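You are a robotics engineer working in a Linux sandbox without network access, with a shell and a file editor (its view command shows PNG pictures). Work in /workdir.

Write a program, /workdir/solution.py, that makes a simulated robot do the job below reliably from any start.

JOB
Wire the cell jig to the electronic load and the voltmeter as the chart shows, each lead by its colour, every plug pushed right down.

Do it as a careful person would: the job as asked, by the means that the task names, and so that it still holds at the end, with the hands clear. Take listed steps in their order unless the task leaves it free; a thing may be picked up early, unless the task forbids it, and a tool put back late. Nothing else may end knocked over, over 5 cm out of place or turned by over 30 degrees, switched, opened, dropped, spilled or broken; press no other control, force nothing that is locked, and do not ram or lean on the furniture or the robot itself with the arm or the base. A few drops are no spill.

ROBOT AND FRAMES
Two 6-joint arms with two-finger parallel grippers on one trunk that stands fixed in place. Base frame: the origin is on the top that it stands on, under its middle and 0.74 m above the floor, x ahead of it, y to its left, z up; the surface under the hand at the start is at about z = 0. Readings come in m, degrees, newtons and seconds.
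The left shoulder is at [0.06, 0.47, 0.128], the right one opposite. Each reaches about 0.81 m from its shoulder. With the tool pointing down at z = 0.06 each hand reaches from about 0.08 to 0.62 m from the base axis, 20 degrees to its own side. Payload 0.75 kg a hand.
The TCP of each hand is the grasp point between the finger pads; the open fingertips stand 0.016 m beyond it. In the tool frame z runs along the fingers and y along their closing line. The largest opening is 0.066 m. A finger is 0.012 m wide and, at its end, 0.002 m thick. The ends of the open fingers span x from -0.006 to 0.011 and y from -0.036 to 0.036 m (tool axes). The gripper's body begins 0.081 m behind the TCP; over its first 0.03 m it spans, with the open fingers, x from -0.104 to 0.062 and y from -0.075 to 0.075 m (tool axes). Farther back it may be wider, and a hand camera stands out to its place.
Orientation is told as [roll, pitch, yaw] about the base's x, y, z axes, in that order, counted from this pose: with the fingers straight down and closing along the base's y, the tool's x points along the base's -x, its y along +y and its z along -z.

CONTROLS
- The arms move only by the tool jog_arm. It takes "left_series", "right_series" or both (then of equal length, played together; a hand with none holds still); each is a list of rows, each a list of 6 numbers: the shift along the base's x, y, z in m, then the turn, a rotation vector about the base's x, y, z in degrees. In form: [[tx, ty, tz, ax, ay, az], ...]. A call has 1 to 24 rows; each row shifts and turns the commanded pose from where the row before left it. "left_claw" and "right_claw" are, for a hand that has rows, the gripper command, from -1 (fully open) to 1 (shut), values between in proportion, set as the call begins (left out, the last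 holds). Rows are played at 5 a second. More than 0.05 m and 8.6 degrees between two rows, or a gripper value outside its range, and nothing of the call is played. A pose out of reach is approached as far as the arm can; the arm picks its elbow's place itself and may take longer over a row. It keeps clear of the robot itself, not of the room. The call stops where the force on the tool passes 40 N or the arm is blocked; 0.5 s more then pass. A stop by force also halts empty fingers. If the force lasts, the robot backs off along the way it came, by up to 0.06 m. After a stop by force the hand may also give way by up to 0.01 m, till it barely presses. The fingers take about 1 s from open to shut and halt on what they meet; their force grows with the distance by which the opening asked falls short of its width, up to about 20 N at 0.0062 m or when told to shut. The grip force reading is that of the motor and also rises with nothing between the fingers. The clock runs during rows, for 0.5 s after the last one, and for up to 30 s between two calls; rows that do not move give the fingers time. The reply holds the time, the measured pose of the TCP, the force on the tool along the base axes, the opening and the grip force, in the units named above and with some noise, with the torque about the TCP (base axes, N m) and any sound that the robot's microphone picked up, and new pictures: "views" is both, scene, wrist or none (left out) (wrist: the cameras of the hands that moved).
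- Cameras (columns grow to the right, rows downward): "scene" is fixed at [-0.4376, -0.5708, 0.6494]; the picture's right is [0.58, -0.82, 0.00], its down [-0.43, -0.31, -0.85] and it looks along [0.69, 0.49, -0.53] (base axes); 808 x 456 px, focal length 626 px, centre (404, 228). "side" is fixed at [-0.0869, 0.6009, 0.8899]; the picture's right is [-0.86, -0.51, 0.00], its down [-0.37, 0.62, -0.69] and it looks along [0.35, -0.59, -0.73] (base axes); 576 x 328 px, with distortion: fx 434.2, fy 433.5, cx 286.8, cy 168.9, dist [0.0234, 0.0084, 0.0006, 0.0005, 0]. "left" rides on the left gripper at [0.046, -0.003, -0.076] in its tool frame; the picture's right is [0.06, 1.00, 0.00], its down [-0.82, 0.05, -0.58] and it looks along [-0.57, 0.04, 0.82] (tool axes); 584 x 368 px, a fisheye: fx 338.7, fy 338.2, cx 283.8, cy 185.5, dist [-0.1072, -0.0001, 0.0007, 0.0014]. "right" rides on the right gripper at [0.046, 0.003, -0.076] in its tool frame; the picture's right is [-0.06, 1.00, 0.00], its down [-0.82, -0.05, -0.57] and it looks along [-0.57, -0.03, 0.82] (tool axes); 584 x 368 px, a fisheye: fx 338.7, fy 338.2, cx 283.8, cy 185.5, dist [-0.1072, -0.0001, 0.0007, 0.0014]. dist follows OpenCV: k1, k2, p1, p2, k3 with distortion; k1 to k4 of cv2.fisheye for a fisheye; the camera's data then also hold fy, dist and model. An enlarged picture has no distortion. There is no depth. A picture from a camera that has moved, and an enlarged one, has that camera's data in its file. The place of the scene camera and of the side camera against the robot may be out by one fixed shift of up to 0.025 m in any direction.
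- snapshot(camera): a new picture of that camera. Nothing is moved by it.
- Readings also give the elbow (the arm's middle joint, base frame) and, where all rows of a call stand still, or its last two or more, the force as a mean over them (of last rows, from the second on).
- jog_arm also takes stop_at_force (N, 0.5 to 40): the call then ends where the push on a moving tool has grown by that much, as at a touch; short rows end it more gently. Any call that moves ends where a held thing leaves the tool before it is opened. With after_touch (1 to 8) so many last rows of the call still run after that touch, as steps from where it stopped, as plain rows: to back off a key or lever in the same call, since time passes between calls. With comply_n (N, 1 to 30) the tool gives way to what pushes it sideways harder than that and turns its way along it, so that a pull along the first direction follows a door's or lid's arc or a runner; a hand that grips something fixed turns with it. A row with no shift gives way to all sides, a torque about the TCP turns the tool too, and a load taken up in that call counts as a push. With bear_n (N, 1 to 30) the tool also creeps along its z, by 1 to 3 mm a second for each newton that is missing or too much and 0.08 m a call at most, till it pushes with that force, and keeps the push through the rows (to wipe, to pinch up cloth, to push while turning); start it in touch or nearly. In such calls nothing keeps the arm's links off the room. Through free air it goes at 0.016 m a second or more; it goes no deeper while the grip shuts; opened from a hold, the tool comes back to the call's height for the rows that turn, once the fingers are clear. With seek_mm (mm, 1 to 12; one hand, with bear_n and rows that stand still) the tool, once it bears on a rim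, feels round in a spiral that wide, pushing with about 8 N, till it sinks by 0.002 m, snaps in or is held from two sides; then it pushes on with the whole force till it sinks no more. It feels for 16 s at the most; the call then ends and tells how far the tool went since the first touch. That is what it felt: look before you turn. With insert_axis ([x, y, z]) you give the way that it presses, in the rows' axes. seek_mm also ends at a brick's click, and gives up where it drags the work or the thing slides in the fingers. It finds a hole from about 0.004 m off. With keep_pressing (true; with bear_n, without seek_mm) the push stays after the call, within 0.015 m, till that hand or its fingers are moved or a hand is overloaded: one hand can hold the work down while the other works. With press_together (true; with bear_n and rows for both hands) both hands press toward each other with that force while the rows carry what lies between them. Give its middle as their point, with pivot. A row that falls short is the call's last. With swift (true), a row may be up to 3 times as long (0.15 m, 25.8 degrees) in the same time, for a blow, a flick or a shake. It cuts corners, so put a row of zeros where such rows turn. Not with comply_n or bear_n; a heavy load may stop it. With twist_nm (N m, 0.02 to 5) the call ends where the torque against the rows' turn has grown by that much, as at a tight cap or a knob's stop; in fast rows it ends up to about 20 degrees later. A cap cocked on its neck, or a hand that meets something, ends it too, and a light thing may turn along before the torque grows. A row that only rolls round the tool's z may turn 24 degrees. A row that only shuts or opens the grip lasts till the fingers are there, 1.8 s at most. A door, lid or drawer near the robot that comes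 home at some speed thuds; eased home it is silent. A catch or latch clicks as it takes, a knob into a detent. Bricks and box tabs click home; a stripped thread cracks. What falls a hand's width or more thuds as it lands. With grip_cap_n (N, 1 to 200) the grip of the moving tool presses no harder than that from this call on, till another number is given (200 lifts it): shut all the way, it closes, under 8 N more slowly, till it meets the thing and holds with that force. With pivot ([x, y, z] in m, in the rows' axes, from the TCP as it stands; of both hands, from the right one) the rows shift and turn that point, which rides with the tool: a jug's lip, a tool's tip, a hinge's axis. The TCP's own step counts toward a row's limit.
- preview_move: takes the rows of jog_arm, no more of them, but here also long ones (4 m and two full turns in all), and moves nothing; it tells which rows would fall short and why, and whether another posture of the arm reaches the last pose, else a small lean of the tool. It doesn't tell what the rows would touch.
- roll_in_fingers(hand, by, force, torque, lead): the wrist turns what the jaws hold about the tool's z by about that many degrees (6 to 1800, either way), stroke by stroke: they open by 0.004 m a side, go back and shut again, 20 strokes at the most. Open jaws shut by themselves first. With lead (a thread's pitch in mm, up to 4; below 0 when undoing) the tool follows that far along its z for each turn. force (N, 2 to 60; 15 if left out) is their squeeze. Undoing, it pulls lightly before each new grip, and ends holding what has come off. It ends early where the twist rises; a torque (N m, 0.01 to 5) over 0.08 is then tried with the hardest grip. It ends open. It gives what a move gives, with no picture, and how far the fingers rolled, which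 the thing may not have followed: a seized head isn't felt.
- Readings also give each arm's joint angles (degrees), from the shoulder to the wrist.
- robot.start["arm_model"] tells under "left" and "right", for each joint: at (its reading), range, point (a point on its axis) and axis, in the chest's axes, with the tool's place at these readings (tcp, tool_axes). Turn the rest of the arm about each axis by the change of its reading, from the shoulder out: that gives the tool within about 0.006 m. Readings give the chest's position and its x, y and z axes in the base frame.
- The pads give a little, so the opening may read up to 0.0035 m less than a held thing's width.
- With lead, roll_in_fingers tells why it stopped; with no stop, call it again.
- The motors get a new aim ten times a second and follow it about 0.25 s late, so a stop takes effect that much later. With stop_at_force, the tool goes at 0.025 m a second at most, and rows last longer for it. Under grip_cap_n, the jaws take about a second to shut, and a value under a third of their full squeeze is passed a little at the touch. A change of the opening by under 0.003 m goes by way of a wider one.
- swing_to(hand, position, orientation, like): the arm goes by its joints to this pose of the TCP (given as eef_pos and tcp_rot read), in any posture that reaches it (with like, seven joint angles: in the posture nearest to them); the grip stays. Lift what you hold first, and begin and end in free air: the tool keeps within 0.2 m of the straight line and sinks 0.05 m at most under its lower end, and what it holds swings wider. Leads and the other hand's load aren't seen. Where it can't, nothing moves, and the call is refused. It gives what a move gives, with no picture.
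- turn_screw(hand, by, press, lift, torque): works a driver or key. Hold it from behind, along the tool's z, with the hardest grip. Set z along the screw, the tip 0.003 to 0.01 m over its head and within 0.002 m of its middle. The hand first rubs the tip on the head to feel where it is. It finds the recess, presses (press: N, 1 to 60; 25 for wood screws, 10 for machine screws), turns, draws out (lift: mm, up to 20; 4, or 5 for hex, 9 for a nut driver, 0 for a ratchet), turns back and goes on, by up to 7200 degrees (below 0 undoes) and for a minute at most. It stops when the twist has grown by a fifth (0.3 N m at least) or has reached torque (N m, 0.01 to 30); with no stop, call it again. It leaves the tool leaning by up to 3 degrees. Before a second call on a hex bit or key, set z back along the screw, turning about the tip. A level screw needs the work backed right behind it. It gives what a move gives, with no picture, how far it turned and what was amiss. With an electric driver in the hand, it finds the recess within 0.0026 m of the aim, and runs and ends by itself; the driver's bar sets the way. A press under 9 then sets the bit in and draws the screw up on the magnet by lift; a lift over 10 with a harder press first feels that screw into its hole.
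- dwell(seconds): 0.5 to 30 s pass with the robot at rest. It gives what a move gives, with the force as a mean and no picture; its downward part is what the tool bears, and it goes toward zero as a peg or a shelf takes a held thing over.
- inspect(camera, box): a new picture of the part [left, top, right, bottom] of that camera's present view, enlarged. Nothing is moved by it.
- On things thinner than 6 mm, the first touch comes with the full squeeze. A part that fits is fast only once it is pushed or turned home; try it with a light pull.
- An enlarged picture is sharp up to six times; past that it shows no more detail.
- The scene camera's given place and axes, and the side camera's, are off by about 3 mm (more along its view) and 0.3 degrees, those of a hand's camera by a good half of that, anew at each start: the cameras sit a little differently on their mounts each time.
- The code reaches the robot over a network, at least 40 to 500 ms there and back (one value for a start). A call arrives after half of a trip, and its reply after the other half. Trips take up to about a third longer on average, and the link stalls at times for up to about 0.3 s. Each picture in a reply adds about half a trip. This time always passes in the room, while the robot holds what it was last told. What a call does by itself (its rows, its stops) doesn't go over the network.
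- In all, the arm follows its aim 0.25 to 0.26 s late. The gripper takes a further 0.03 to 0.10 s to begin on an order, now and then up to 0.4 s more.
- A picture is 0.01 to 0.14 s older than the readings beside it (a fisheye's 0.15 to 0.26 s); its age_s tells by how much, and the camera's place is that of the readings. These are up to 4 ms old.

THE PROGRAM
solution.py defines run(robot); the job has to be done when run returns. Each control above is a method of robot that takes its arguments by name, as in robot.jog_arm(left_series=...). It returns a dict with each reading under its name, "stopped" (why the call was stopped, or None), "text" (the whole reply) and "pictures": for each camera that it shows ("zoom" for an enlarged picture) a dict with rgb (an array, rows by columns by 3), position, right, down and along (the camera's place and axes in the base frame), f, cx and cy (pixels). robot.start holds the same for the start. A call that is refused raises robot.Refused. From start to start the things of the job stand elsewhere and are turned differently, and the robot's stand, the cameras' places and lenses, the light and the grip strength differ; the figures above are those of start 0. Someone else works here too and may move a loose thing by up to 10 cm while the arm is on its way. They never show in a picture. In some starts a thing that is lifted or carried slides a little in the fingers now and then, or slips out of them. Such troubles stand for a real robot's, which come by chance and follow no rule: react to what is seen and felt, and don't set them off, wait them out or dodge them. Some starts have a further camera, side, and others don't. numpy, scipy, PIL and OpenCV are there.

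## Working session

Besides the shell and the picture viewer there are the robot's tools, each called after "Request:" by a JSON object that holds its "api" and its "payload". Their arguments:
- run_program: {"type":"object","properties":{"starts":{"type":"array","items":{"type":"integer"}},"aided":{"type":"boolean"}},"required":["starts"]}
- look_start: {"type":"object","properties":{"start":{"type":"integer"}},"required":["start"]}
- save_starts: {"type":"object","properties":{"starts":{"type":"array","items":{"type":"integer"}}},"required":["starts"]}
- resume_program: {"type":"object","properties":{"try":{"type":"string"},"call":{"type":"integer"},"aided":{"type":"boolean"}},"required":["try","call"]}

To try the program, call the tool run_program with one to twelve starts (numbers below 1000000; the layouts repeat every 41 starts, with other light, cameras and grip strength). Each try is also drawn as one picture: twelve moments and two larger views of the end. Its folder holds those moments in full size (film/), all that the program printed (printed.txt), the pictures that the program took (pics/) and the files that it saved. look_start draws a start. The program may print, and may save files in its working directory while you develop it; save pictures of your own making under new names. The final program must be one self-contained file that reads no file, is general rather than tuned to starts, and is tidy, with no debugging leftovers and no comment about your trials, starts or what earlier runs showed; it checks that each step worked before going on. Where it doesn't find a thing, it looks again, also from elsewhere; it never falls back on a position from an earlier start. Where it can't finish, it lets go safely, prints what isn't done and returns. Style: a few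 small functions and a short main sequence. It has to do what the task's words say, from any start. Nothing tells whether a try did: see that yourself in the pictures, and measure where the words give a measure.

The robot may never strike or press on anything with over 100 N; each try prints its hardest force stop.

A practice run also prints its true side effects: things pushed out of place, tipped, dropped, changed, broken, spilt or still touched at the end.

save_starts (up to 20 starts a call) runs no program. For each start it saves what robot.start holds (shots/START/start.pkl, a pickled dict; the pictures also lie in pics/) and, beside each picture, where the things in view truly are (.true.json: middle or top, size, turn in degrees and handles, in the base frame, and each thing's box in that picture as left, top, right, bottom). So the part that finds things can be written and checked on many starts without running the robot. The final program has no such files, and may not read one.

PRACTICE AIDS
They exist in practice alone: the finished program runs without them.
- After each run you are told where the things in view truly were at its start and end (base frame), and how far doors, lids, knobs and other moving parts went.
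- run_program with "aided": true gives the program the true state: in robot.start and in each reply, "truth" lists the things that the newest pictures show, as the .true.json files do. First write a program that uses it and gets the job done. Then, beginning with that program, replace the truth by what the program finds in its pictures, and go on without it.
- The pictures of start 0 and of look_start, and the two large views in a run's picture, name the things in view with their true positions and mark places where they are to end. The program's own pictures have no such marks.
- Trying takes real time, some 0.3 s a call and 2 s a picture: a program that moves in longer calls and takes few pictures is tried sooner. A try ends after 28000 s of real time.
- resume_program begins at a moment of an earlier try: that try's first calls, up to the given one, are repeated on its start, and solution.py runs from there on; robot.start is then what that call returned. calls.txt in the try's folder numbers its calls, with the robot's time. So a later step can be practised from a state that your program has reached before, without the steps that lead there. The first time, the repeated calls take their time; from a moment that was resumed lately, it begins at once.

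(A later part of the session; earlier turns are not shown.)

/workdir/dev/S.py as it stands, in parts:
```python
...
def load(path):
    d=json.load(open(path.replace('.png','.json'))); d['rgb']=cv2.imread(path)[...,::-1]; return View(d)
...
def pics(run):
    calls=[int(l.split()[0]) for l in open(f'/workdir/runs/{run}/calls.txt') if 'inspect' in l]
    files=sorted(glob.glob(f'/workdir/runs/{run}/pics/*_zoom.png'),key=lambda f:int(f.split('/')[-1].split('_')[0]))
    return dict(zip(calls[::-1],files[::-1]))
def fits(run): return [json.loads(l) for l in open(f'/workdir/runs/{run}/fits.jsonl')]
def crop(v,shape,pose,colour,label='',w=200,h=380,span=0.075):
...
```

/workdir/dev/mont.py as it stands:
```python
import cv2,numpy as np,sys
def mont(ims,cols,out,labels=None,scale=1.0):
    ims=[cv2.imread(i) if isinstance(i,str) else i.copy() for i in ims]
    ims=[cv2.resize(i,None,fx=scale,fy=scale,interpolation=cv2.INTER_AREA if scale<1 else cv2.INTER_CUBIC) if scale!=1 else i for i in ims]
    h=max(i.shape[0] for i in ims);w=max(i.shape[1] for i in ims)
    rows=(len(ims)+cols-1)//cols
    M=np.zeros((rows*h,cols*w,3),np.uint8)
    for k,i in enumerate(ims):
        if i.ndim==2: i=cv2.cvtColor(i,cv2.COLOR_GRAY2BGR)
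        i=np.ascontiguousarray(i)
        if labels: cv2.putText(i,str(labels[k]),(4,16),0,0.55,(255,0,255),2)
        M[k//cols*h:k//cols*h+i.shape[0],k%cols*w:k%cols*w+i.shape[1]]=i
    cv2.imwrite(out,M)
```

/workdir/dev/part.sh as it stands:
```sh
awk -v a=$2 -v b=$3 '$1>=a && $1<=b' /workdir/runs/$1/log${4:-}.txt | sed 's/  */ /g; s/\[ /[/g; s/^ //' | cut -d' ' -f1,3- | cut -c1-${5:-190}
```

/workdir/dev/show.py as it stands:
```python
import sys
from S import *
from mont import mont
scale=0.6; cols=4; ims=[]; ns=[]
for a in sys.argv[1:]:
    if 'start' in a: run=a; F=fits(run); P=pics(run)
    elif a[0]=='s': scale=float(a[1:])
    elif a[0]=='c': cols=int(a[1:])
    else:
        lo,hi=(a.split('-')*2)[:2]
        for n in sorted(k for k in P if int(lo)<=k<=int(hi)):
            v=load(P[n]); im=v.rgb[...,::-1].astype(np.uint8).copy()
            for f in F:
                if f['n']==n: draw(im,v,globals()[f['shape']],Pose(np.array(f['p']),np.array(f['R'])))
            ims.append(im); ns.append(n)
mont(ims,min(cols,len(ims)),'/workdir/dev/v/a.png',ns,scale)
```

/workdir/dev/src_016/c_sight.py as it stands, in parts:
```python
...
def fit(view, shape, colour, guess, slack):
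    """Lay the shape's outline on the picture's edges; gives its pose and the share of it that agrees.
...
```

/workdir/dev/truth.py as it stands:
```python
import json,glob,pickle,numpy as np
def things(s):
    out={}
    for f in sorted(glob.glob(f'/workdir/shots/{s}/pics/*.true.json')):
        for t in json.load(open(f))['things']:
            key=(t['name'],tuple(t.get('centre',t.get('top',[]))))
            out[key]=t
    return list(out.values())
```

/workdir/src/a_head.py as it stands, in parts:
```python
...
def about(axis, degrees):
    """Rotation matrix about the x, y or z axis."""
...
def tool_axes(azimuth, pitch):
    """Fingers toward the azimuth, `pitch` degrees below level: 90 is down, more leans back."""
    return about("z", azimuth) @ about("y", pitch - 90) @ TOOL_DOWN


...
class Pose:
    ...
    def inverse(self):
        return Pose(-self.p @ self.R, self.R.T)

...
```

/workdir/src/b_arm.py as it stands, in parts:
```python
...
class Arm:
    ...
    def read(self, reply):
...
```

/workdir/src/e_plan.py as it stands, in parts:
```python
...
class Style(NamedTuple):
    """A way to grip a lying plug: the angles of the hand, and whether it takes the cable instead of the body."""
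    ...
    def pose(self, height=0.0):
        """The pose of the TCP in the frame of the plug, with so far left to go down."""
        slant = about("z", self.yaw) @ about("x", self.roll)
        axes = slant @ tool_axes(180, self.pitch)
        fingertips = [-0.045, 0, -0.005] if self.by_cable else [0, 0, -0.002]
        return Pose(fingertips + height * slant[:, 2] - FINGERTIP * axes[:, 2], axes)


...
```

View /workdir/dev/v/a.png

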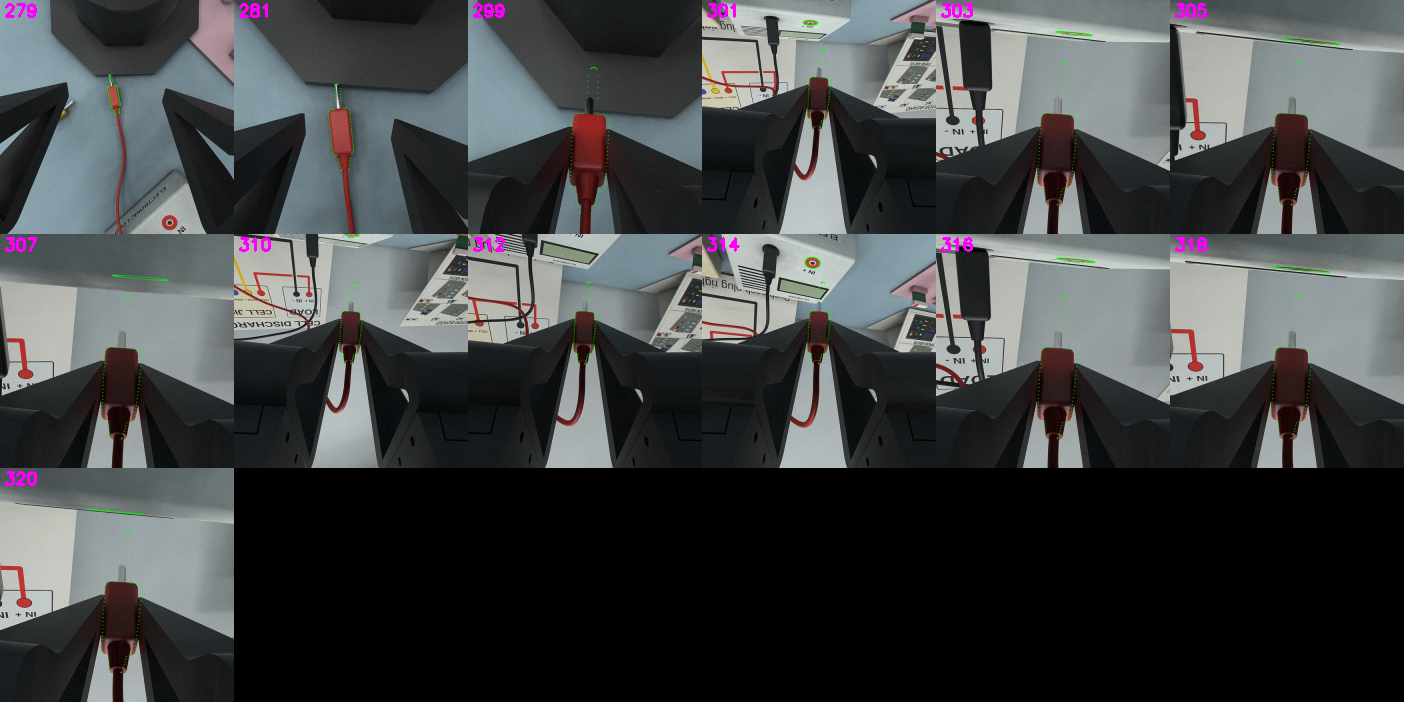

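```bash
cd /workdir && grep -hE " pick |closed|  held q|pushed" runs/020_start55/log.txt | grep -v "ins q" | sed 's/  */ /g' | cut -c1-120; grep -E "mv l" runs/020_start55/log2.txt | awk '$1>=30 && $1<=42' | sed 's/  */ /g' | cut -c1-130;  sh dev/part.sh 020_start55 29 42 "" 150 | grep lying; sed -n 1,60p dev/bank.py; sed -n 1,60p dev/bench.py
```

```text
 23 40.2 pick left cost 0.1 (126, 0, 0, False) [227.1 405.4 7.0]
 26 48.6 pick left cost 0.4 (126, -8, -7, False) [241.4 408.5 7.0]
 41 67.6 closed w 13.2 miss [-0.8 0.8 4.9]
 43 69.7 held q0.60 tip[-0.9 0.3 2.9] ypr[1 -0.0 0.0]
 60 96.0 pushed [-8.9 12.1 27.1] True
 77 127.0 pick right cost 0.7 (121, 8, 7, False) [235.9 -21.7 7.0]
 79 132.7 pick right cost 0.7 (126, 8, 7, False) [249.5 -27.8 7.0]
 87 143.4 closed w 12.9 miss [-0.1 -0.5 0.5]
 89 145.5 held q0.48 tip[-1.7 1.0 -3.7] ypr[0 3.1 -0.0]
 111 179.2 pushed [ -4.6 -10.6 24.2] True
 128 206.2 pick left cost 0.0 (126, 0, 0, False) [212.6 369.2 7.0]
 130 211.8 pick left cost 0.0 (126, 0, 0, False) [207.7 364.7 7.0]
 145 232.9 closed w 12.9 miss [0.0 -0.4 4.9]
 147 235.2 held q0.59 tip[-0.5 0.3 2.9] ypr[-0 0.9 -0.0]
 167 265.9 pushed [-7.7 12.8 22.1] True
 179 286.0 pick right cost 0.2 (126, 8, 0, False) [226.5 -98.5 7.0]
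 182 293.6 pick right cost 0.0 (126, 0, 0, False) [192.2 -91.9 7.0]
 190 305.5 closed w 12.9 miss [0.5 -0.9 -1.4]
 192 307.8 held q0.58 tip[0.0 1.0 -3.9] ypr[0 -1.1 -0.0]
 214 339.1 pushed [ -6.5 -15.4 22.3] True
 230 364.5 pick right cost 0.0 (126, 0, 0, False) [174.9 -80.9 7.0]
 233 371.8 pick right cost 0.0 (126, 0, 0, False) [143.7 -76.8 7.0]
 241 383.4 closed w 12.9 miss [0.3 -0.1 0.7]
 243 385.7 held q0.58 tip[0.7 0.9 -2.7] ypr[1 -0.8 -0.0]
 268 423.9 pushed [-0.5 3.8 22.1] True
 277 437.8 pick left cost 1.0 (121, -16, 0, False) [155.9 359.2 7.0]
 279 441.5 pick left cost 0.5 (121, -8, 0, False) [149.8 361.4 7.0]
 297 464.4 closed w 12.9 miss [-1.2 -0.4 5.5]
 299 466.7 held q0.16 tip[3.4 0.8 4.2] ypr[0 15.1 0.0]
 367 565.1 pick left cost 0.9 (126, -16, -7, False) [173.0 323.9 7.0]
 369 569.4 pick left cost 0.4 (126, -8, 0, False) [165.4 322.4 7.0]
 380 585.0 closed w 12.9 miss [0.2 1.1 2.1]
 382 587.3 held q0.45 tip[0.2 0.3 -0.5] ypr[1 1.0 0.0]
 404 618.8 pushed [-8.7 8.5 22.5] True
 415 635.2 pick left cost 0.0 (126, 0, 0, False) [112.7 279.7 7.0]
 418 642.5 pick left cost 0.0 (126, 0, 0, False) [104.6 277.5 7.0]
 432 662.0 closed w 12.9 miss [-0.2 -0.2 2.4]
 434 664.3 held q0.59 tip[-0.2 0.4 -0.3] ypr[1 2.5 0.0]
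 450 688.7 pushed [-10.3 19.8 20.8] True
 459 702.7 pick right cost 0.4 (126, -8, -7, False) [26.7 -139.7 7.0]
 461 706.1 pick right cost 0.3 (126, -8, 0, False) [34.7 -137.3 7.0]
 469 718.1 closed w 12.9 miss [0.4 -0.9 1.3]
 471 720.5 held q0.56 tip[1.0 1.0 -1.9] ypr[-0 -0.5 0.0]
 490 748.1 pushed [ -8.3 -13.3 23.4] True
 30 55.0 mv l 4 [231.3 394.6 28.6] trail [-1.2 -0.5 4.0] F [ 1.2 -1.4 3. ] w 27.9 q [-54 1 143 31 66 19]
 32 57.3 mv l 4 [230.9 395.7 12.2] trail [-1.6 -1.7 6.9] F [-3. -7.8 22.2] w 28.8 q [-54 4 144 32 63 16]
 33 58.8 mv l 3 [232.6 397.5 20.4] trail [-2.9 4.5 0.7] F [ 0.8 -2.2 -5.8] w 27.9 q [-53 1 144 32 64 18]
 35 60.9 mv l 3 [231.7 396.6 12.1] trail [1.5 0.1 6.3] F [ 0.3 -2.6 13.2] w 28.2 q [-54 3 144 32 62 16]
 36 62.2 mv l 2 [230.7 396.4 16.9] trail [-2.7 4.0 1.3] F [ 0.8 -1.3 -6.1] w 27.9 q [-53 2 144 32 63 17]
 38 64.3 mv l 3 [229.4 397.3 12.2] trail [-0.5 -0.1 6.9] F [ 0.3 -3.4 10.2] w 28.2 q [-54 3 145 32 62 16]
 39 65.6 mv l 2 [229.5 396.2 14.8] trail [-3.5 3.2 1.3] F [ 0.2 -1.2 -8.1] w 27.9 q [-54 2 145 32 62 17]
 41 67.6 mv l 1 [229.6 396.3 15.3] trail [-3.4 3.3 1.8] F [ 0.1 -1.4 -0.8] w 13.2 q [-54 2 144 32 63 17]
 42 69.7 mv l 6 [226.2 396.0 104.6] trail [-2.0 4.1 1.3] F [ 2.2 -0.5 -6.2] w 13.2 q [-54 -14 138 28 82 28]
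31 lying q0.82 [233.9 406.8 -0.9] ypr[93 -0.8 -2.2] fingertip at [-1.5 -0.7 17.5] F [1.2 -1.4 3. ] TRUE [0.233, 0.417, 0.007] tilt 90
34 lying q0.83 [233.2 406.8 -0.5] ypr[93 -0.5 -2.1] fingertip at [0.7 -2.5 8.7] F [0.8 -2.2 -5.8] TRUE [0.233, 0.417, 0.007] tilt 90
37 lying q0.81 [232.8 407.1 -0.4] ypr[93 -0.5 -2.3] fingertip at [-0.5 -0.5 5.1] F [0.8 -1.3 -6.1] TRUE [0.233, 0.417, 0.007] tilt 90
40 lying q0.79 [232.6 407.1 -0.3] ypr[93 -0.5 -2.1] fingertip at [-0.8 0.7 2.9] F [0.2 -1.2 -8.1] TRUE [0.233, 0.417, 0.007] tilt 90
# best-known poses for every tracked picture of the given runs -> bank/RUN.pkl
import sys,os,re,pickle
from S import *
from multiprocessing import Pool
os.makedirs('bank',exist_ok=True); cv2.setNumThreads(0)
def do(d):
    run=os.path.basename(d); rng=np.random.default_rng(0); out=[]
    P=pics(run); F=fits(run)
    for l in open(d+'/log2.txt'):
        m=re.match(r'\s*(\d+).*track (\w+) (\w+) ([\d.]+) .*moved \[(.*)\]',l)
        if not m: continue
        n=int(m[1]); shape=PlugShape if m[2]=='plug' else RingShape; c=m[3]
        f=[f for f in F if f['n']==n and f['shape']==shape.__name__][-1]; pose=Pose(np.array(f['p']),np.array(f['R']))
        last=Pose(pose.p-np.array(m[5].split(),float)/1000,pose.R if shape is RingShape else about('z',heading(pose.R[:,0])))
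        v=load(P[n]); gs=[pose,last]+[g for g,_ in sorted(match(v,shape,c,last,0.025),key=lambda m:-m[1])[:2]]
        sl=(3,5,5) if shape is PlugShape else (2,2,1)
        best=max((fit(v,shape,c,g,(r,8,8)+sl) for g in gs for r in (8,2)),key=lambda x:x[1])
        if best[1]<0.7:
            for g in gs:
                for s in (0.8,0.87,0.94,1.06):
                    best=max(best,fit(v,shape,c,Pose(v.eye.p+s*(g.p-v.eye.p)+rng.normal(size=3)*0.0007,g.R),(3,3,3)+sl),key=lambda x:x[1])
        out.append(dict(run=run,n=n,pic=P[n],shape=shape.__name__,c=c,p=best[0].p,R=best[0].R,q=best[1],q0=float(m[4]),last=last.p))
    pickle.dump(out,open(f'bank/{run}.pkl','wb'))
if __name__=='__main__':
    with Pool(2) as p: p.map(do,[d for a in sys.argv[1:] for d in sorted(glob.glob(f'/workdir/runs/{a}'))],1)
import sys,pickle,S
from S import *
from multiprocessing import Pool
cv2.setNumThreads(0)
kind=sys.argv[1]; shape=globals()[kind]
B=[b for f in sorted(glob.glob(f'bank/{sys.argv[2]}.pkl')) for b in pickle.load(open(f,'rb')) if b['shape']==kind and b['q']>0.52]
B=sorted(B,key=lambda b:b['q']); B=B[:90]+B[90::4]
variants=sys.argv[3:]
def do(k):
    b=B[k]; v=load(b['pic']); out=[]; ims=[]
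    if kind=='RingShape' and (v.eye.p-b['p'])@b['R'][:,2]<0.038: return None
    for var in variants:
        exec(var,S.__dict__); rng=np.random.default_rng(k); ok=0
        for _ in range(3):
            R=about('z',heading(b['R'][:,0])+rng.normal()*4) if kind=='PlugShape' else b['R']@about('y',rng.normal())
            last=Pose(b['p']+rng.normal(size=3)*0.004,R)
            try:
                p=S.track(v,shape,b['c'],last,0.02,S.SL,least=0.3); e=p.p-b['p']; d=e@unit(b['p']-v.eye.p)
                good=abs(d)<0.03*np.linalg.norm(b['p']-v.eye.p) and np.sqrt(e@e-d*d)<0.001; ok+=good
            except Setback: good=False; p=last; p.q=0; d=0
            if not good and var==variants[-1]: ims.append(crop(v,shape,p,b['c'],'%s %d %.2f/%.2f %.0f'%(b['run'].replace('_start',':')[1:],b['n'],p.q,b['q'],d*1000),*((220,170,0.035) if kind=='RingShape' else (190,300))))
        out.append(3-ok)
    return k,out,ims
if __name__=='__main__':
    with Pool(2) as p: r=[x for x in p.map(do,range(len(B))) if x]
    print(len(r)*3,'trials; failures')
    for i,var in enumerate(variants): print(sum(x[1][i] for x in r),var,[(B[k]['run'].replace('_start',':'),B[k]['n']) for k,o,_ in r if o[i]>=2][:8])
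    from mont import mont
    mont([x[2][0] for x in r if x[2]][:18 if kind=='RingShape' else 14],6 if kind=='RingShape' else 7,f'v/{kind}.png')
```

```bash
cd /workdir/dev && cat > t15.py <<'EOF'
import re,sys,glob,numpy as np
rows=[]
for d in [d for a in sys.argv[1:] for d in sorted(glob.glob(f'/workdir/runs/{a}_start*'))]:
    run=d.split('/')[-1]; L=open(d+'/log2.txt').read().split('\n'); cur=None; T=[]
    for i,l in enumerate(L):
        if m:=re.search(r' pick (\w+) cost \S+ \((\d+), (-?\d+), (-?\d+)',l): cur=dict(run=run,arm=m[1][0],style=tuple(map(int,m.groups()[1:])),touch=[],held=[],tilt=[])
        if m:=re.search(r'mv . \d+ \[\S+ \S+ (\S+)\]',l): z=float(m[1])
        if 'touched' in l: zt=z; cur['pend']=1
        if m:=re.search(r'fingertip at \[\S+ \S+ (\S+)\]',l):
            cur['z']=float(m[1])
            if cur.pop('pend',0): cur['touch'].append(round(cur['z']-(z-zt),1))
        if m:=re.search(r'(\d+).* closed w (\S+)',l): cur['w']=float(m[2]); cur['n']=int(l.split()[0]); rows.append(cur)
        if m:=re.search(r'held q(\S+) tip\[(\S+) \S+ (\S+)\] ypr\[\S+ (\S+)',l): cur['held'].append(tuple(map(float,m.groups())))
        if (m:=re.search(r'ins q.*TRUE.*tilt (\d+)',l)): cur['tilt'].append(int(m[1]))
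n=0
for r in rows:
    if not r['held']: continue
    H=np.array(r['held']); dev=H[:,3]-(126-r['style'][0]); t=r['tilt'][2] if len(r['tilt'])>2 else -1
    if abs(dev).max()>7 or t>7 or r['touch']: print(r['run'],r['n'],r['arm'],r['style'],'touch',r['touch'],'z',r['z'],'w',r['w'],'q',H[0,0],'tipx',H[0,1],H[-1,1],'dev',dev[[0,min(1,len(dev)-1),-1]].round(),'true',t)
print(len(rows), np.percentile([r['z'] for r in rows],[5,25,50,75,95]))
EOF
python t15.py 015 016 020
```

```text
Traceback (most recent call last):
  File "/workdir/dev/t15.py", line 10, in <module>
    cur['z']=float(m[1])
    ~~~^^^^^
TypeError: 'NoneType' object does not support item assignment
```

```bash
cd /workdir/dev && python t15.py 016 020
```

```text
016_start15 90 l (126, -24, -14) touch [-0.4] z -0.7 w 13.0 q 0.5 tipx -0.1 -0.0 dev [2. 3. 2.] true 2
016_start23 43 r (126, 16, 7) touch [-2.3] z 1.0 w 12.8 q 0.5 tipx -1.9 -1.7 dev [4. 4. 4.] true 3
016_start23 93 r (126, -8, 0) touch [] z -2.6 w 12.8 q 0.59 tipx -0.8 -0.6 dev [2. 3. 9.] true 3
016_start26 29 r (126, 8, 7) touch [-0.6] z 0.8 w 12.7 q 0.59 tipx -1.6 -1.5 dev [-1. -0. -1.] true 3
016_start26 69 l (126, -8, -7) touch [-0.4] z -0.1 w 13.0 q 0.49 tipx -1.5 -1.8 dev [-1.  4.  4.] true 3
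016_start26 332 l (126, -8, -14) touch [1.6, 1.4] z 1.7 w 13.0 q 0.58 tipx -0.0 0.2 dev [1. 1. 1.] true 3
016_start27 81 l (126, -8, -14) touch [2.0, 1.9] z 2.8 w 12.8 q 0.55 tipx 1.4 1.5 dev [-0.  0.  0.] true 3
016_start27 342 l (126, 0, 0) touch [-0.3] z 0.8 w 12.8 q 0.58 tipx -0.4 -0.4 dev [-0. -1. -0.] true 3
016_start31 64 l (126, -16, -14) touch [-0.7] z 0.9 w 12.9 q 0.58 tipx -2.5 -2.8 dev [-0.  4.  4.] true 3
016_start31 190 r (126, 0, 0) touch [] z -2.2 w 12.9 q 0.26 tipx 2.0 1.4 dev [ -4. -13. -25.] true 1
016_start38 43 r (126, 16, 14) touch [-1.0] z -1.0 w 12.7 q 0.52 tipx 1.2 1.4 dev [0. 2. 3.] true 3
016_start38 99 l (126, -16, -14) touch [1.3] z 1.3 w 12.7 q 0.43 tipx 0.3 0.4 dev [2. 3. 2.] true 3
016_start38 333 r (126, 16, 7) touch [] z -3.9 w 12.7 q 0.5 tipx 2.2 2.0 dev [4. 8. 6.] true 2
016_start39 81 r (126, 8, 7) touch [-1.5] z 0.5 w 13.0 q 0.52 tipx -1.5 -1.3 dev [1. 4. 4.] true 3
016_start39 171 r (126, 8, 0) touch [2.4, 2.6, 2.4] z 3.4 w 12.8 q 0.6 tipx -0.6 -0.6 dev [0. 1. 1.] true 3
016_start41 39 r (126, 8, 7) touch [-1.7] z 1.3 w 13.0 q 0.56 tipx 1.8 2.0 dev [1. 4. 4.] true 4
016_start41 259 r (126, 0, 0) touch [-3.0] z 0.5 w 13.0 q 0.55 tipx 0.1 0.1 dev [0. 0. 0.] true -1
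016_start43 41 r (126, 8, 7) touch [0.5] z 0.6 w 12.9 q 0.59 tipx 0.4 0.9 dev [-0.  0.  0.] true 3
016_start43 139 l (126, -8, 0) touch [-3.2] z -1.3 w 12.9 q 0.55 tipx 0.1 0.2 dev [-0.  0.  0.] true 3
016_start43 189 r (126, 0, 0) touch [-1.3] z -0.5 w 12.9 q 0.63 tipx -1.7 -1.5 dev [1. 2. 2.] true 3
016_start43 295 r (126, 0, 0) touch [-1.2, -1.2] z 2.6 w 12.9 q 0.57 tipx 0.5 0.3 dev [3. 7. 6.] true 2
016_start43 340 r (126, 0, 0) touch [-1.5] z -0.7 w 12.9 q 0.6 tipx -0.1 0.1 dev [3. 3. 3.] true 3
016_start55 70 l (121, -8, 0) touch [-0.2] z 0.1 w 12.9 q 0.55 tipx 0.8 1.0 dev [1. 1. 1.] true 3
016_start55 176 l (126, 0, 0) touch [0.5, 0.3, 0.1, 0.6] z 4.4 w 12.9 q 0.51 tipx -0.3 -0.1 dev [0. 1. 1.] true 3
016_start55 341 l (121, -16, 0) touch [-0.3, -0.0, -0.1] z 4.3 w 13.2 q 0.26 tipx 1.9 -0.9 dev [ -7. -19. -30.] true 1
016_start55 390 l (126, 0, 0) touch [0.3, 0.4, 0.5] z 0.7 w 12.9 q 0.46 tipx -1.2 -0.8 dev [-1.  0.  0.] true 3
020_start15 86 l (126, -16, -14) touch [-1.2] z -0.5 w 13.2 q 0.46 tipx 0.2 0.3 dev [1. 1. 1.] true 3
020_start15 267 l (100, 0, 0) touch [-4.3] z -5.4 w 1.9 q 0.0 tipx -45.0 -45.0 dev [0. 0. 0.] true -1
020_start38 91 l (126, -8, -14) touch [1.1] z 1.2 w 13.0 q 0.51 tipx -0.4 -0.4 dev [0. 1. 1.] true 3
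020_start38 326 l (126, 0, 0) touch [-2.2] z -1.2 w 13.0 q 0.55 tipx 1.7 1.7 dev [-1. -1. -1.] true 3
020_start39 260 r (126, 0, 0) touch [-1.6] z 1.4 w 13.0 q 0.49 tipx -1.2 -1.0 dev [-6.  0.  1.] true 2
020_start41 42 r (126, 8, 7) touch [-1.3] z -1.4 w 13.0 q 0.26 tipx 5.4 5.1 dev [4. 0. 0.] true 35
020_start41 180 r (121, 16, 0) touch [25.7] z -1.8 w 13.0 q 0.48 tipx 4.2 4.3 dev [-15. -15. -15.] true 2
020_start55 41 l (126, -8, -7) touch [0.5, 0.3, 0.3] z 2.9 w 13.2 q 0.6 tipx -0.9 -0.6 dev [-0.  1.  0.] true 3
020_start55 145 l (126, 0, 0) touch [0.0, 0.2, 0.1] z 2.9 w 12.9 q 0.59 tipx -0.5 -0.4 dev [1. 2. 1.] true 3
020_start55 297 l (121, -8, 0) touch [-0.1, 0.1, 0.1, -0.1] z 3.5 w 12.9 q 0.16 tipx 3.4 3.6 dev [10. 22. 22.] true 61
020_start55 380 l (126, -8, 0) touch [-0.2] z 0.2 w 12.9 q 0.45 tipx 0.2 0.3 dev [1. 4. 4.] true 3
020_start55 432 l (126, 0, 0) touch [0.3, 0.4] z 0.3 w 12.9 q 0.59 tipx -0.2 0.3 dev [2. 3. 2.] true 2
143 [-3.67 -2.55 -1.8  -0.75  2.51]
```

```bash
cd /workdir/dev && cat > t16.py <<'EOF'
from S import *
import sys,pickle,time
from mont import mont
def mount(run,side):
    s=int(run.split('start')[1]); j=json.load(open(f'/workdir/runs/{run}/pics/000_{side}.json')); return j
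cases=[('020_start41',44,'black'),('020_start41',48,'black'),('020_start41',52,'black'),('020_start55',299,'red'),('020_start55',303,'red'),('016_start55',343,'red'),('016_start31',192,'blue'),('020_start41',182,'black'),('020_start55',43,'black'),('020_start55',147,'blue'),('020_start39',262,'yellow')]
ims=[]
for run,n,c in cases:
    v=load(pics(run)[n]); f=[f for f in fits(run) if f['n']==n and f['shape']=='HeldShape'][-1]
    side=1 if '_start55' in run else -1
    R=np.array([[0.06*side,1,0],[-0.82,0.05*side,-0.58],[-0.57,0.04*side,0.82]]).T; R=Rotation.from_matrix(R).as_matrix()
    tool=v.eye@Pose(np.array([0.046,-0.003*side,-0.076]),R).inverse()
    last=tool@Style().pose().inverse(); out=[]; t0=time.time(); res=[]
    for pitch in range(-50,51,10):
        p,q=fit(v,HeldShape,c,Pose(last.p,last.R@about('y',pitch)),(5,2,3,0.1,6,2)); g=p.inverse()@tool
        res.append((q,p)); out.append('%3.0f:%.2f'%(Rotation.from_matrix(g.R@tool_axes(180,126).T).as_euler('ZYX',degrees=True)[1],q))
    print(run,n,' '.join(out),'%.2fs'%(time.time()-t0))
    q,p=max(res,key=lambda x:x[0]); ims.append(crop(v,HeldShape,p,c,f'{n} {q:.2f}'))
mont(ims,6,'v/a.png')
EOF
python t16.py
```

```text
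020_start41 44  49:0.12  41:0.12  34:0.18  21:0.13  11:0.11   1:0.10  -9:0.22 -20:0.18 -36:0.20 -45:0.27 -54:0.25 0.28s
020_start41 48  52:0.22  44:0.21  30:0.15  20:0.12  11:0.21   0:0.19 -11:0.17 -19:0.18 -24:0.19 -37:0.20 -53:0.26 0.28s
020_start41 52  49:0.16  39:0.15  31:0.14  20:0.14  10:0.15   1:0.14  -8:0.13 -18:0.18 -30:0.21 -42:0.21 -53:0.25 0.28s
020_start55 299  48:0.22  42:0.23  34:0.20  18:0.13  10:0.12  -1:0.13 -11:0.15 -20:0.19 -34:0.43 -41:0.24 -46:0.21 0.28s
020_start55 303  49:0.22  41:0.23  33:0.20  25:0.15  10:0.12  -1:0.13 -10:0.16 -20:0.18 -34:0.53 -40:0.29 -46:0.24 0.28s
016_start55 343  51:0.18  35:0.21  27:0.19  25:0.20  14:0.15  -1:0.15 -12:0.18 -18:0.25 -27:0.43 -39:0.22 -46:0.22 0.29s
016_start31 192  49:0.09  40:0.08  30:0.07  20:0.06  10:0.06  -0:0.08 -10:0.08 -20:0.08 -31:0.09 -44:0.11 -50:0.12 0.27s
020_start41 182  48:0.17  40:0.19  28:0.13  22:0.18   9:0.22 -10:0.48 -10:0.48 -15:0.46 -27:0.32 -38:0.32 -51:0.16 0.29s
020_start55 43  50:0.28  45:0.24  31:0.22  18:0.26   7:0.40   1:0.37  -3:0.51 -18:0.39 -32:0.33 -36:0.33 -47:0.22 0.29s
020_start55 147  54:0.19  35:0.19  30:0.19  18:0.25  10:0.29   1:0.58  -3:0.45 -20:0.35 -32:0.33 -35:0.31 -43:0.20 0.28s
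020_start39 262  49:0.22  38:0.24  28:0.24  18:0.25  11:0.28  -6:0.49  -9:0.46 -18:0.41 -30:0.31 -33:0.31 -47:0.13 0.31s
```

View /workdir/dev/v/a.png

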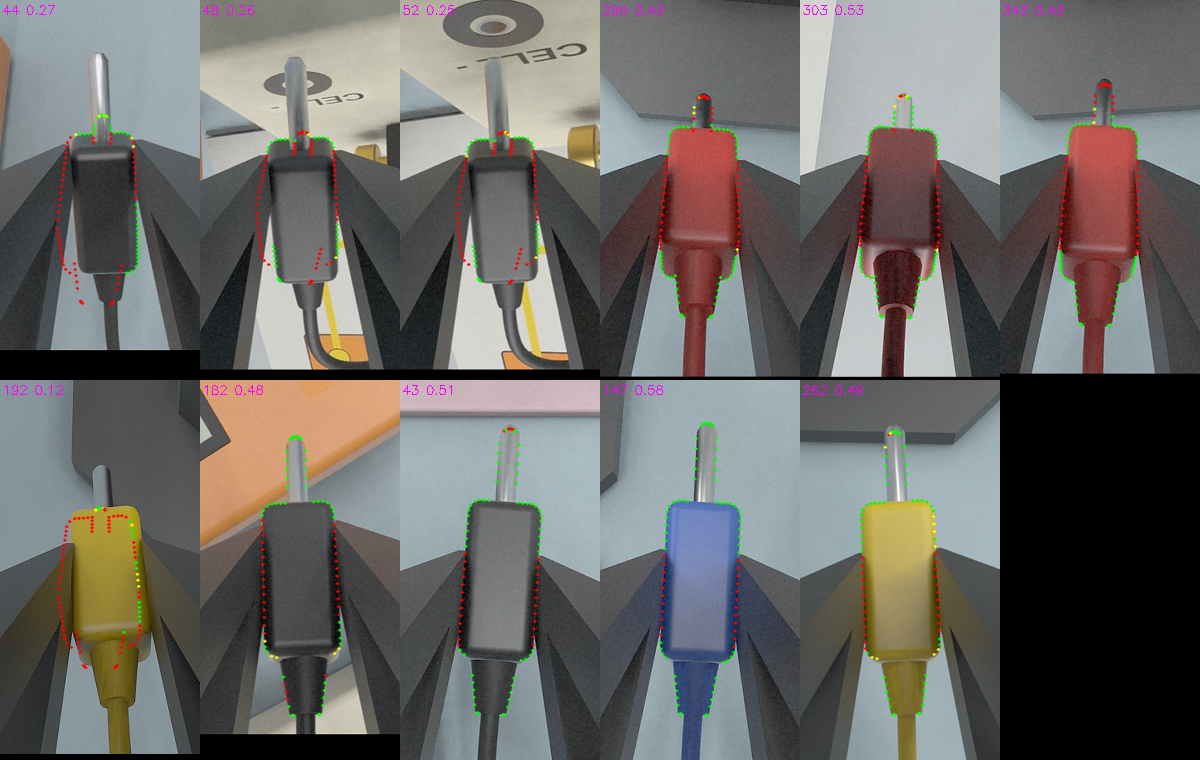

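```bash
cd /workdir/dev && cat >> t15.py <<'EOF'
for k in range(6): print(k, np.percentile([r['held'][k][0] for r in rows if len(r['held'])>k],[0,1,2,4,10,25,50,90]).round(2))
print('last', np.percentile([r['held'][-1][0] for r in rows if len(r['held'])>5],[0,1,2,4,10,25,50,90]).round(2))
for r in rows:
    H=np.array(r['held'])
    if len(H)>3 and (abs(H[:,1]-H[0,1]).max()>2 or H[:3,0].min()<0.3): print(r['run'],r['n'],'q',H[:5,0],'x',H[:,1][[0,1,2,3,-2,-1]])
EOF
python t15.py 016 020 | tail -n +39; sed -i 's/for pitch in range(-50,51,10):/for pitch,sx in itertools.product(range(-40,41,10),(-0.008,0,0.008)):/; s/Pose(last.p,last.R@about(.y.,pitch))/last@Pose(np.zeros(3),about("y",pitch))@level([sx,0,0])/; s/print(run,n,. ..join(out)/print(run,n," ".join(sorted(out,key=lambda s:s[-4:])[::-1][:6])/; s/192,.blue./192,"yellow"/' t16.py; python t16.py
```

```text
143 [-3.67 -2.55 -1.8  -0.75  2.51]
0 [0.   0.2  0.26 0.37 0.45 0.51 0.55 0.6 ]
1 [0.25 0.3  0.38 0.39 0.43 0.48 0.55 0.62]
2 [0.22 0.28 0.38 0.41 0.45 0.47 0.51 0.57]
3 [0.21 0.27 0.29 0.32 0.34 0.39 0.49 0.58]
4 [0.26 0.28 0.31 0.32 0.35 0.4  0.48 0.57]
5 [0.17 0.23 0.27 0.3  0.33 0.38 0.42 0.51]
last [0.16 0.2  0.21 0.22 0.24 0.26 0.29 0.33]
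016_start23 93 q [0.59 0.65 0.53 0.49 0.59] x [-0.8 -0.9 -0.9 -0.9  1.2 -0.6]
016_start31 190 q [0.26 0.39 0.47 0.5  0.43] x [2.  1.3 1.6 1.6 1.6 1.4]
016_start55 341 q [0.26 0.46 0.45 0.43 0.42] x [ 1.9 -0.2 -1.2 -1.2 -1.3 -0.9]
020_start41 42 q [0.26 0.25 0.22 0.26 0.26] x [5.4 5.1 5.  5.  5.2 5.1]
020_start55 297 q [0.16 0.25 0.22 0.21 0.26] x [3.4 3.3 3.3 3.3 3.6 3.6]
020_start41 44  40:0.29 -45:0.27   2:0.25   3:0.24 -39:0.23 -28:0.23 0.60s
020_start41 48  45:0.26  -1:0.25  -3:0.23  11:0.21  44:0.21 -37:0.20 0.85s
020_start41 52  44:0.24  -1:0.23  10:0.23 -42:0.21 -38:0.21 -30:0.21 0.58s
020_start55 299 -34:0.43 -42:0.28 -41:0.24  42:0.23  41:0.23  33:0.21 0.59s
020_start55 303 -34:0.53 -40:0.29  41:0.23  40:0.22 -42:0.20 -38:0.20 0.68s
016_start55 343 -27:0.43 -33:0.29 -18:0.25 -39:0.22 -44:0.21 -42:0.21 0.65s
016_start31 192 -28:0.36 -28:0.35 -34:0.31  -3:0.25 -34:0.24 -20:0.23 0.65s
020_start41 182 -10:0.48 -10:0.48 -10:0.48 -10:0.48 -15:0.46 -16:0.44 0.66s
020_start55 43  -3:0.51   7:0.40 -18:0.39   1:0.37 -36:0.33 -31:0.33 0.66s
020_start55 147   1:0.58  -3:0.45 -20:0.35 -32:0.33 -35:0.31 -32:0.30 0.67s
020_start39 262  -6:0.49  -9:0.46 -18:0.41 -33:0.31 -30:0.31 -30:0.31 0.64s
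```

```bash
cd /workdir && sh dev/part.sh 020_start41 87 183 "" 150 | grep -vE "ins q|snap"; cd dev; python show.py 020_start41 89-97 142-172 s0.4 c6
```

```text
87 SETBACK could not line the plug up with the black socket of the jig
89 box jig [326.2 -125.0 34.0] 3 6
91 box jig [315.5 -125.6 34.0] 6 6
97 plugs black [251.8 106.0 7.0] 89 [371.1 -271.7 7.0] -135
97 option the black socket of the load left 2.9 6.9
97 option the black socket of the jig right 5.5 7.6
97 pick left cost 2.7 (126, -24, -7, False) [251.8 106.0 7.0]
100 lying q0.81 [241.7 97.6 4.9] ypr[85 1.5 -2.3] fingertip at [8.0 -7.8 103.1] F [-3.2 12.1 -0.5] TRUE [0.234, 0.103, 0.007] tilt 90
100 pick left cost 1.4 (126, -16, -7, False) [247.2 104.7 7.0]
102 lying q0.81 [240.3 96.4 6.4] ypr[84 0.2 -2.9] fingertip at [5.2 -0.7 54.0] F [-0.1 -2.4 4. ] TRUE [0.234, 0.103, 0.007] tilt 90
105 lying q0.80 [239.0 95.0 7.3] ypr[84 -0.6 -2.0] fingertip at [4.0 3.3 13.0] F [-2.3 11.2 2. ] TRUE [0.234, 0.103, 0.007] tilt 90
107 lying q0.74 [238.4 94.9 7.9] ypr[85 -1.7 -1.8] fingertip at [-0.6 0.8 -2.7] F [-3.3 9.8 2.3] TRUE [0.234, 0.103, 0.007] tilt 90
108 closed w 13.3 miss [-0.6 0.7 -0.8]
110 held q0.45 tip[-2.1 0.2 -5.7] ypr[-0 1.4 -0.0]
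110 insert the black socket of the load cost 0.1 az 0 easiest 0.2
137 pushed [-3.1 3.1 21.6] True
139 DONE the black socket of the load
146 plugs black [375.9 -274.3 7.0] -131
146 option the black socket of the jig right 6.1 6.1
146 pick right cost 5.4 (116, 24, 7, False) [375.9 -274.3 7.0]
150 SETBACK lost sight of the black plug
152 plugs black [373.7 -275.3 7.0] -136
152 option the black socket of the jig right 6.9 6.9
152 pick right cost 6.2 (116, 24, 7, False) [373.7 -275.3 7.0]
154 lying q0.45 [361.1 -264.7 11.1] ypr[-121 -1.1 -30.5] fingertip at [4.4 -43.6 94.1] F [1.9 1.8 3.8] TRUE [0.349, -0.26, 0.013] tilt 65
154 pick right cost 2.2 (116, 8, 0, False) [355.8 -267.7 7.0]
156 lying q0.48 [357.6 -260.5 9.4] ypr[-126 0.6 3.5] fingertip at [0.1 7.7 54.1] F [2.3 1.3 3.6] TRUE [0.349, -0.26, 0.013] tilt 65
161 SETBACK lost sight of the black plug
169 plugs black [390.7 -256.4 6.9] -142
169 option the black socket of the jig right 7.9 7.9
169 pick right cost 7.9 (85, 16, 14, False) [390.7 -256.4 6.9]
171 lying q0.43 [365.6 -264.1 -5.8] ypr[-127 8.5 26.3] fingertip at [-40.2 52.8 101.5] F [1.3 0.6 4.5] TRUE [0.349, -0.26, 0.013] tilt 65
171 pick right cost 3.1 (121, 16, 0, False) [365.6 -264.1 6.2]
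173 lying q0.48 [356.6 -259.6 13.7] ypr[-123 6.3 -29.1] fingertip at [5.2 -7.3 32.8] F [-7.9 -5.9 -0.4] TRUE [0.349, -0.26, 0.013] tilt 65
175 touched [-5. -5.7 10.2]
177 lying q0.51 [357.6 -257.5 11.8] ypr[-125 8.4 6.6] fingertip at [-0.6 3.3 23.9] F [4.3 4.3 -4.3] TRUE [0.349, -0.26, 0.013] tilt 65
179 lying q0.48 [356.3 -256.1 12.1] ypr[-125 9.6 6.9] fingertip at [1.7 1.3 -1.8] F [1.2 1.3 3.1] TRUE [0.349, -0.26, 0.013] tilt 65
180 closed w 13.0 miss [1.7 1.5 0.3]
182 held q0.48 tip[4.2 0.8 -1.8] ypr[0 -9.9 -0.0]
182 insert the black socket of the jig cost 0.6 az 0 easiest 0.2
```

View /workdir/dev/v/a.png

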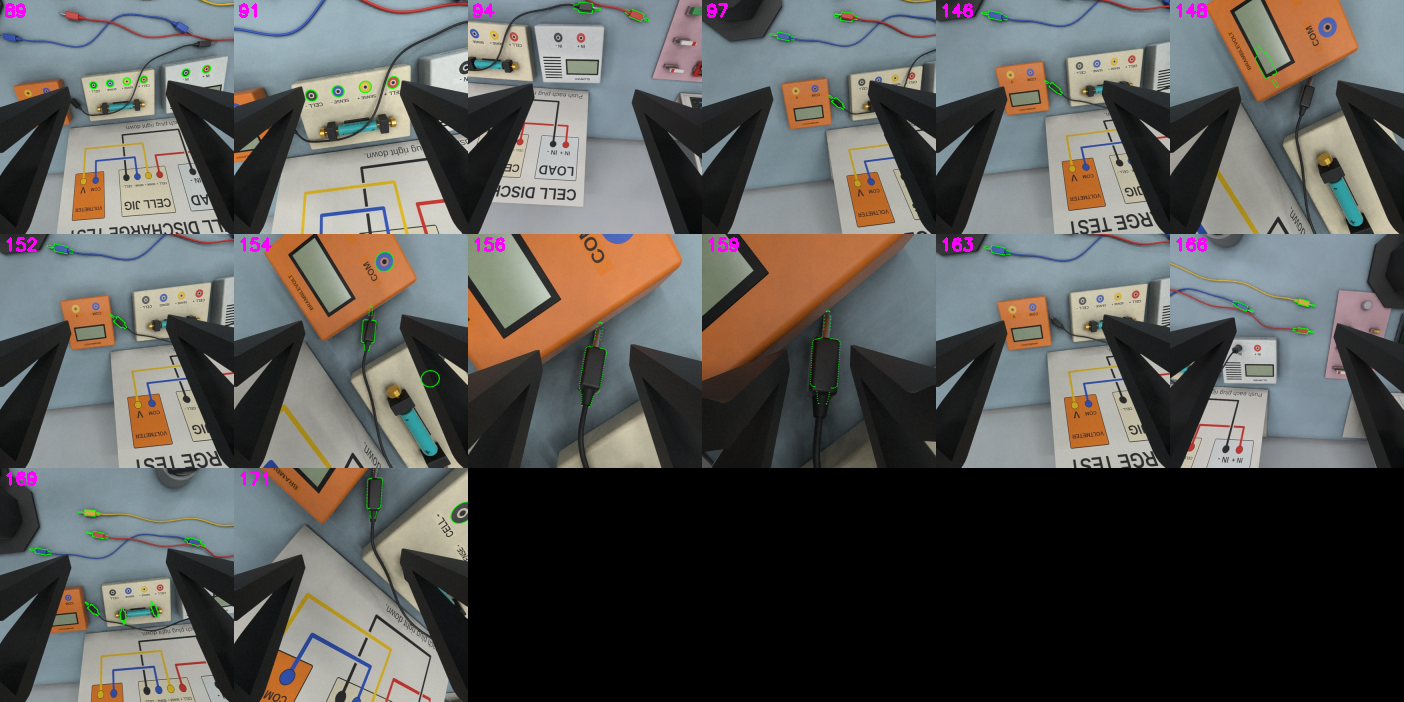

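```bash
cd /workdir && ls runs | cut -d_ -f1 | uniq -c | tr '\n' ' '; for r in 002 003 004 005 006 007 008 009; do d=$(ls -d runs/${r}_* | head -1); echo $r $(ls -d runs/${r}_* | sed 's/.*start//' | tr '\n' ',') $(ls $d/pics/*zoom.png 2>/dev/null | wc -l); done; cd dev; python - <<'EOF'
from truth import things
import numpy as np, itertools
for s in range(40):
    T={t['name'].split()[0]:t for t in things(s) if 'test lead' in t['name']}
    out=[]
    for a,b in itertools.combinations(T,2):
        A,B=(np.array(T[k]['corners']) for k in (a,b)); A=A[A[:,1].argsort()]; B=B[B[:,1].argsort()]
        ys=np.linspace(max(A[0,1],B[0,1]),min(A[-1,1],B[-1,1]),20); d=np.interp(ys,A[:,1],A[:,0])-np.interp(ys,B[:,1],B[:,0])
        if d.min()<0<d.max(): out.append(f"{a}({T[a]['centre'][2]})x{b}({T[b]['centre'][2]})")
    if out: print(s,out, 'order',[k for k in sorted(T,key=lambda k:-T[k]['centre'][0])])
EOF
```

```text
      1 003       1 004       1 005       1 006       1 007       8 008       2 009       3 010       4 011       1 012       1 013       4 014       6 015      12 016       1 017       1 018       1 019       6 020 002 0
003 1, 3
004 1, 5
005 1, 10
006 1, 7
007 1, 14
008 0,14,23,26,39,4,6,9, 4
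009 0,1, 0
0 ['red(0.004)xblue(0.003)'] order ['black', 'red', 'blue', 'yellow']
4 ['red(0.003)xyellow(0.003)'] order ['black', 'blue', 'red', 'yellow']
5 ['black(0.004)xblue(0.003)'] order ['blue', 'black', 'red', 'yellow']
6 ['red(0.003)xblack(0.003)', 'black(0.003)xblue(0.004)'] order ['blue', 'black', 'red', 'yellow']
11 ['red(0.004)xyellow(0.003)'] order ['black', 'blue', 'red', 'yellow']
24 ['red(0.003)xyellow(0.003)'] order ['black', 'blue', 'red', 'yellow']
25 ['red(0.003)xblue(0.003)'] order ['black', 'blue', 'red', 'yellow']
26 ['red(0.003)xblue(0.004)'] order ['black', 'red', 'blue', 'yellow']
30 ['red(0.004)xblue(0.003)'] order ['black', 'red', 'blue', 'yellow']
32 ['red(0.003)xyellow(0.004)'] order ['black', 'blue', 'yellow', 'red']
38 ['red(0.003)xyellow(0.004)', 'red(0.003)xblue(0.003)'] order ['black', 'blue', 'red', 'yellow']
39 ['red(0.003)xblue(0.004)'] order ['black', 'red', 'blue', 'yellow']ls: cannot access 'runs/002_*': No such file or directory
ls: cannot access 'runs/002_*': No such file or directory
```

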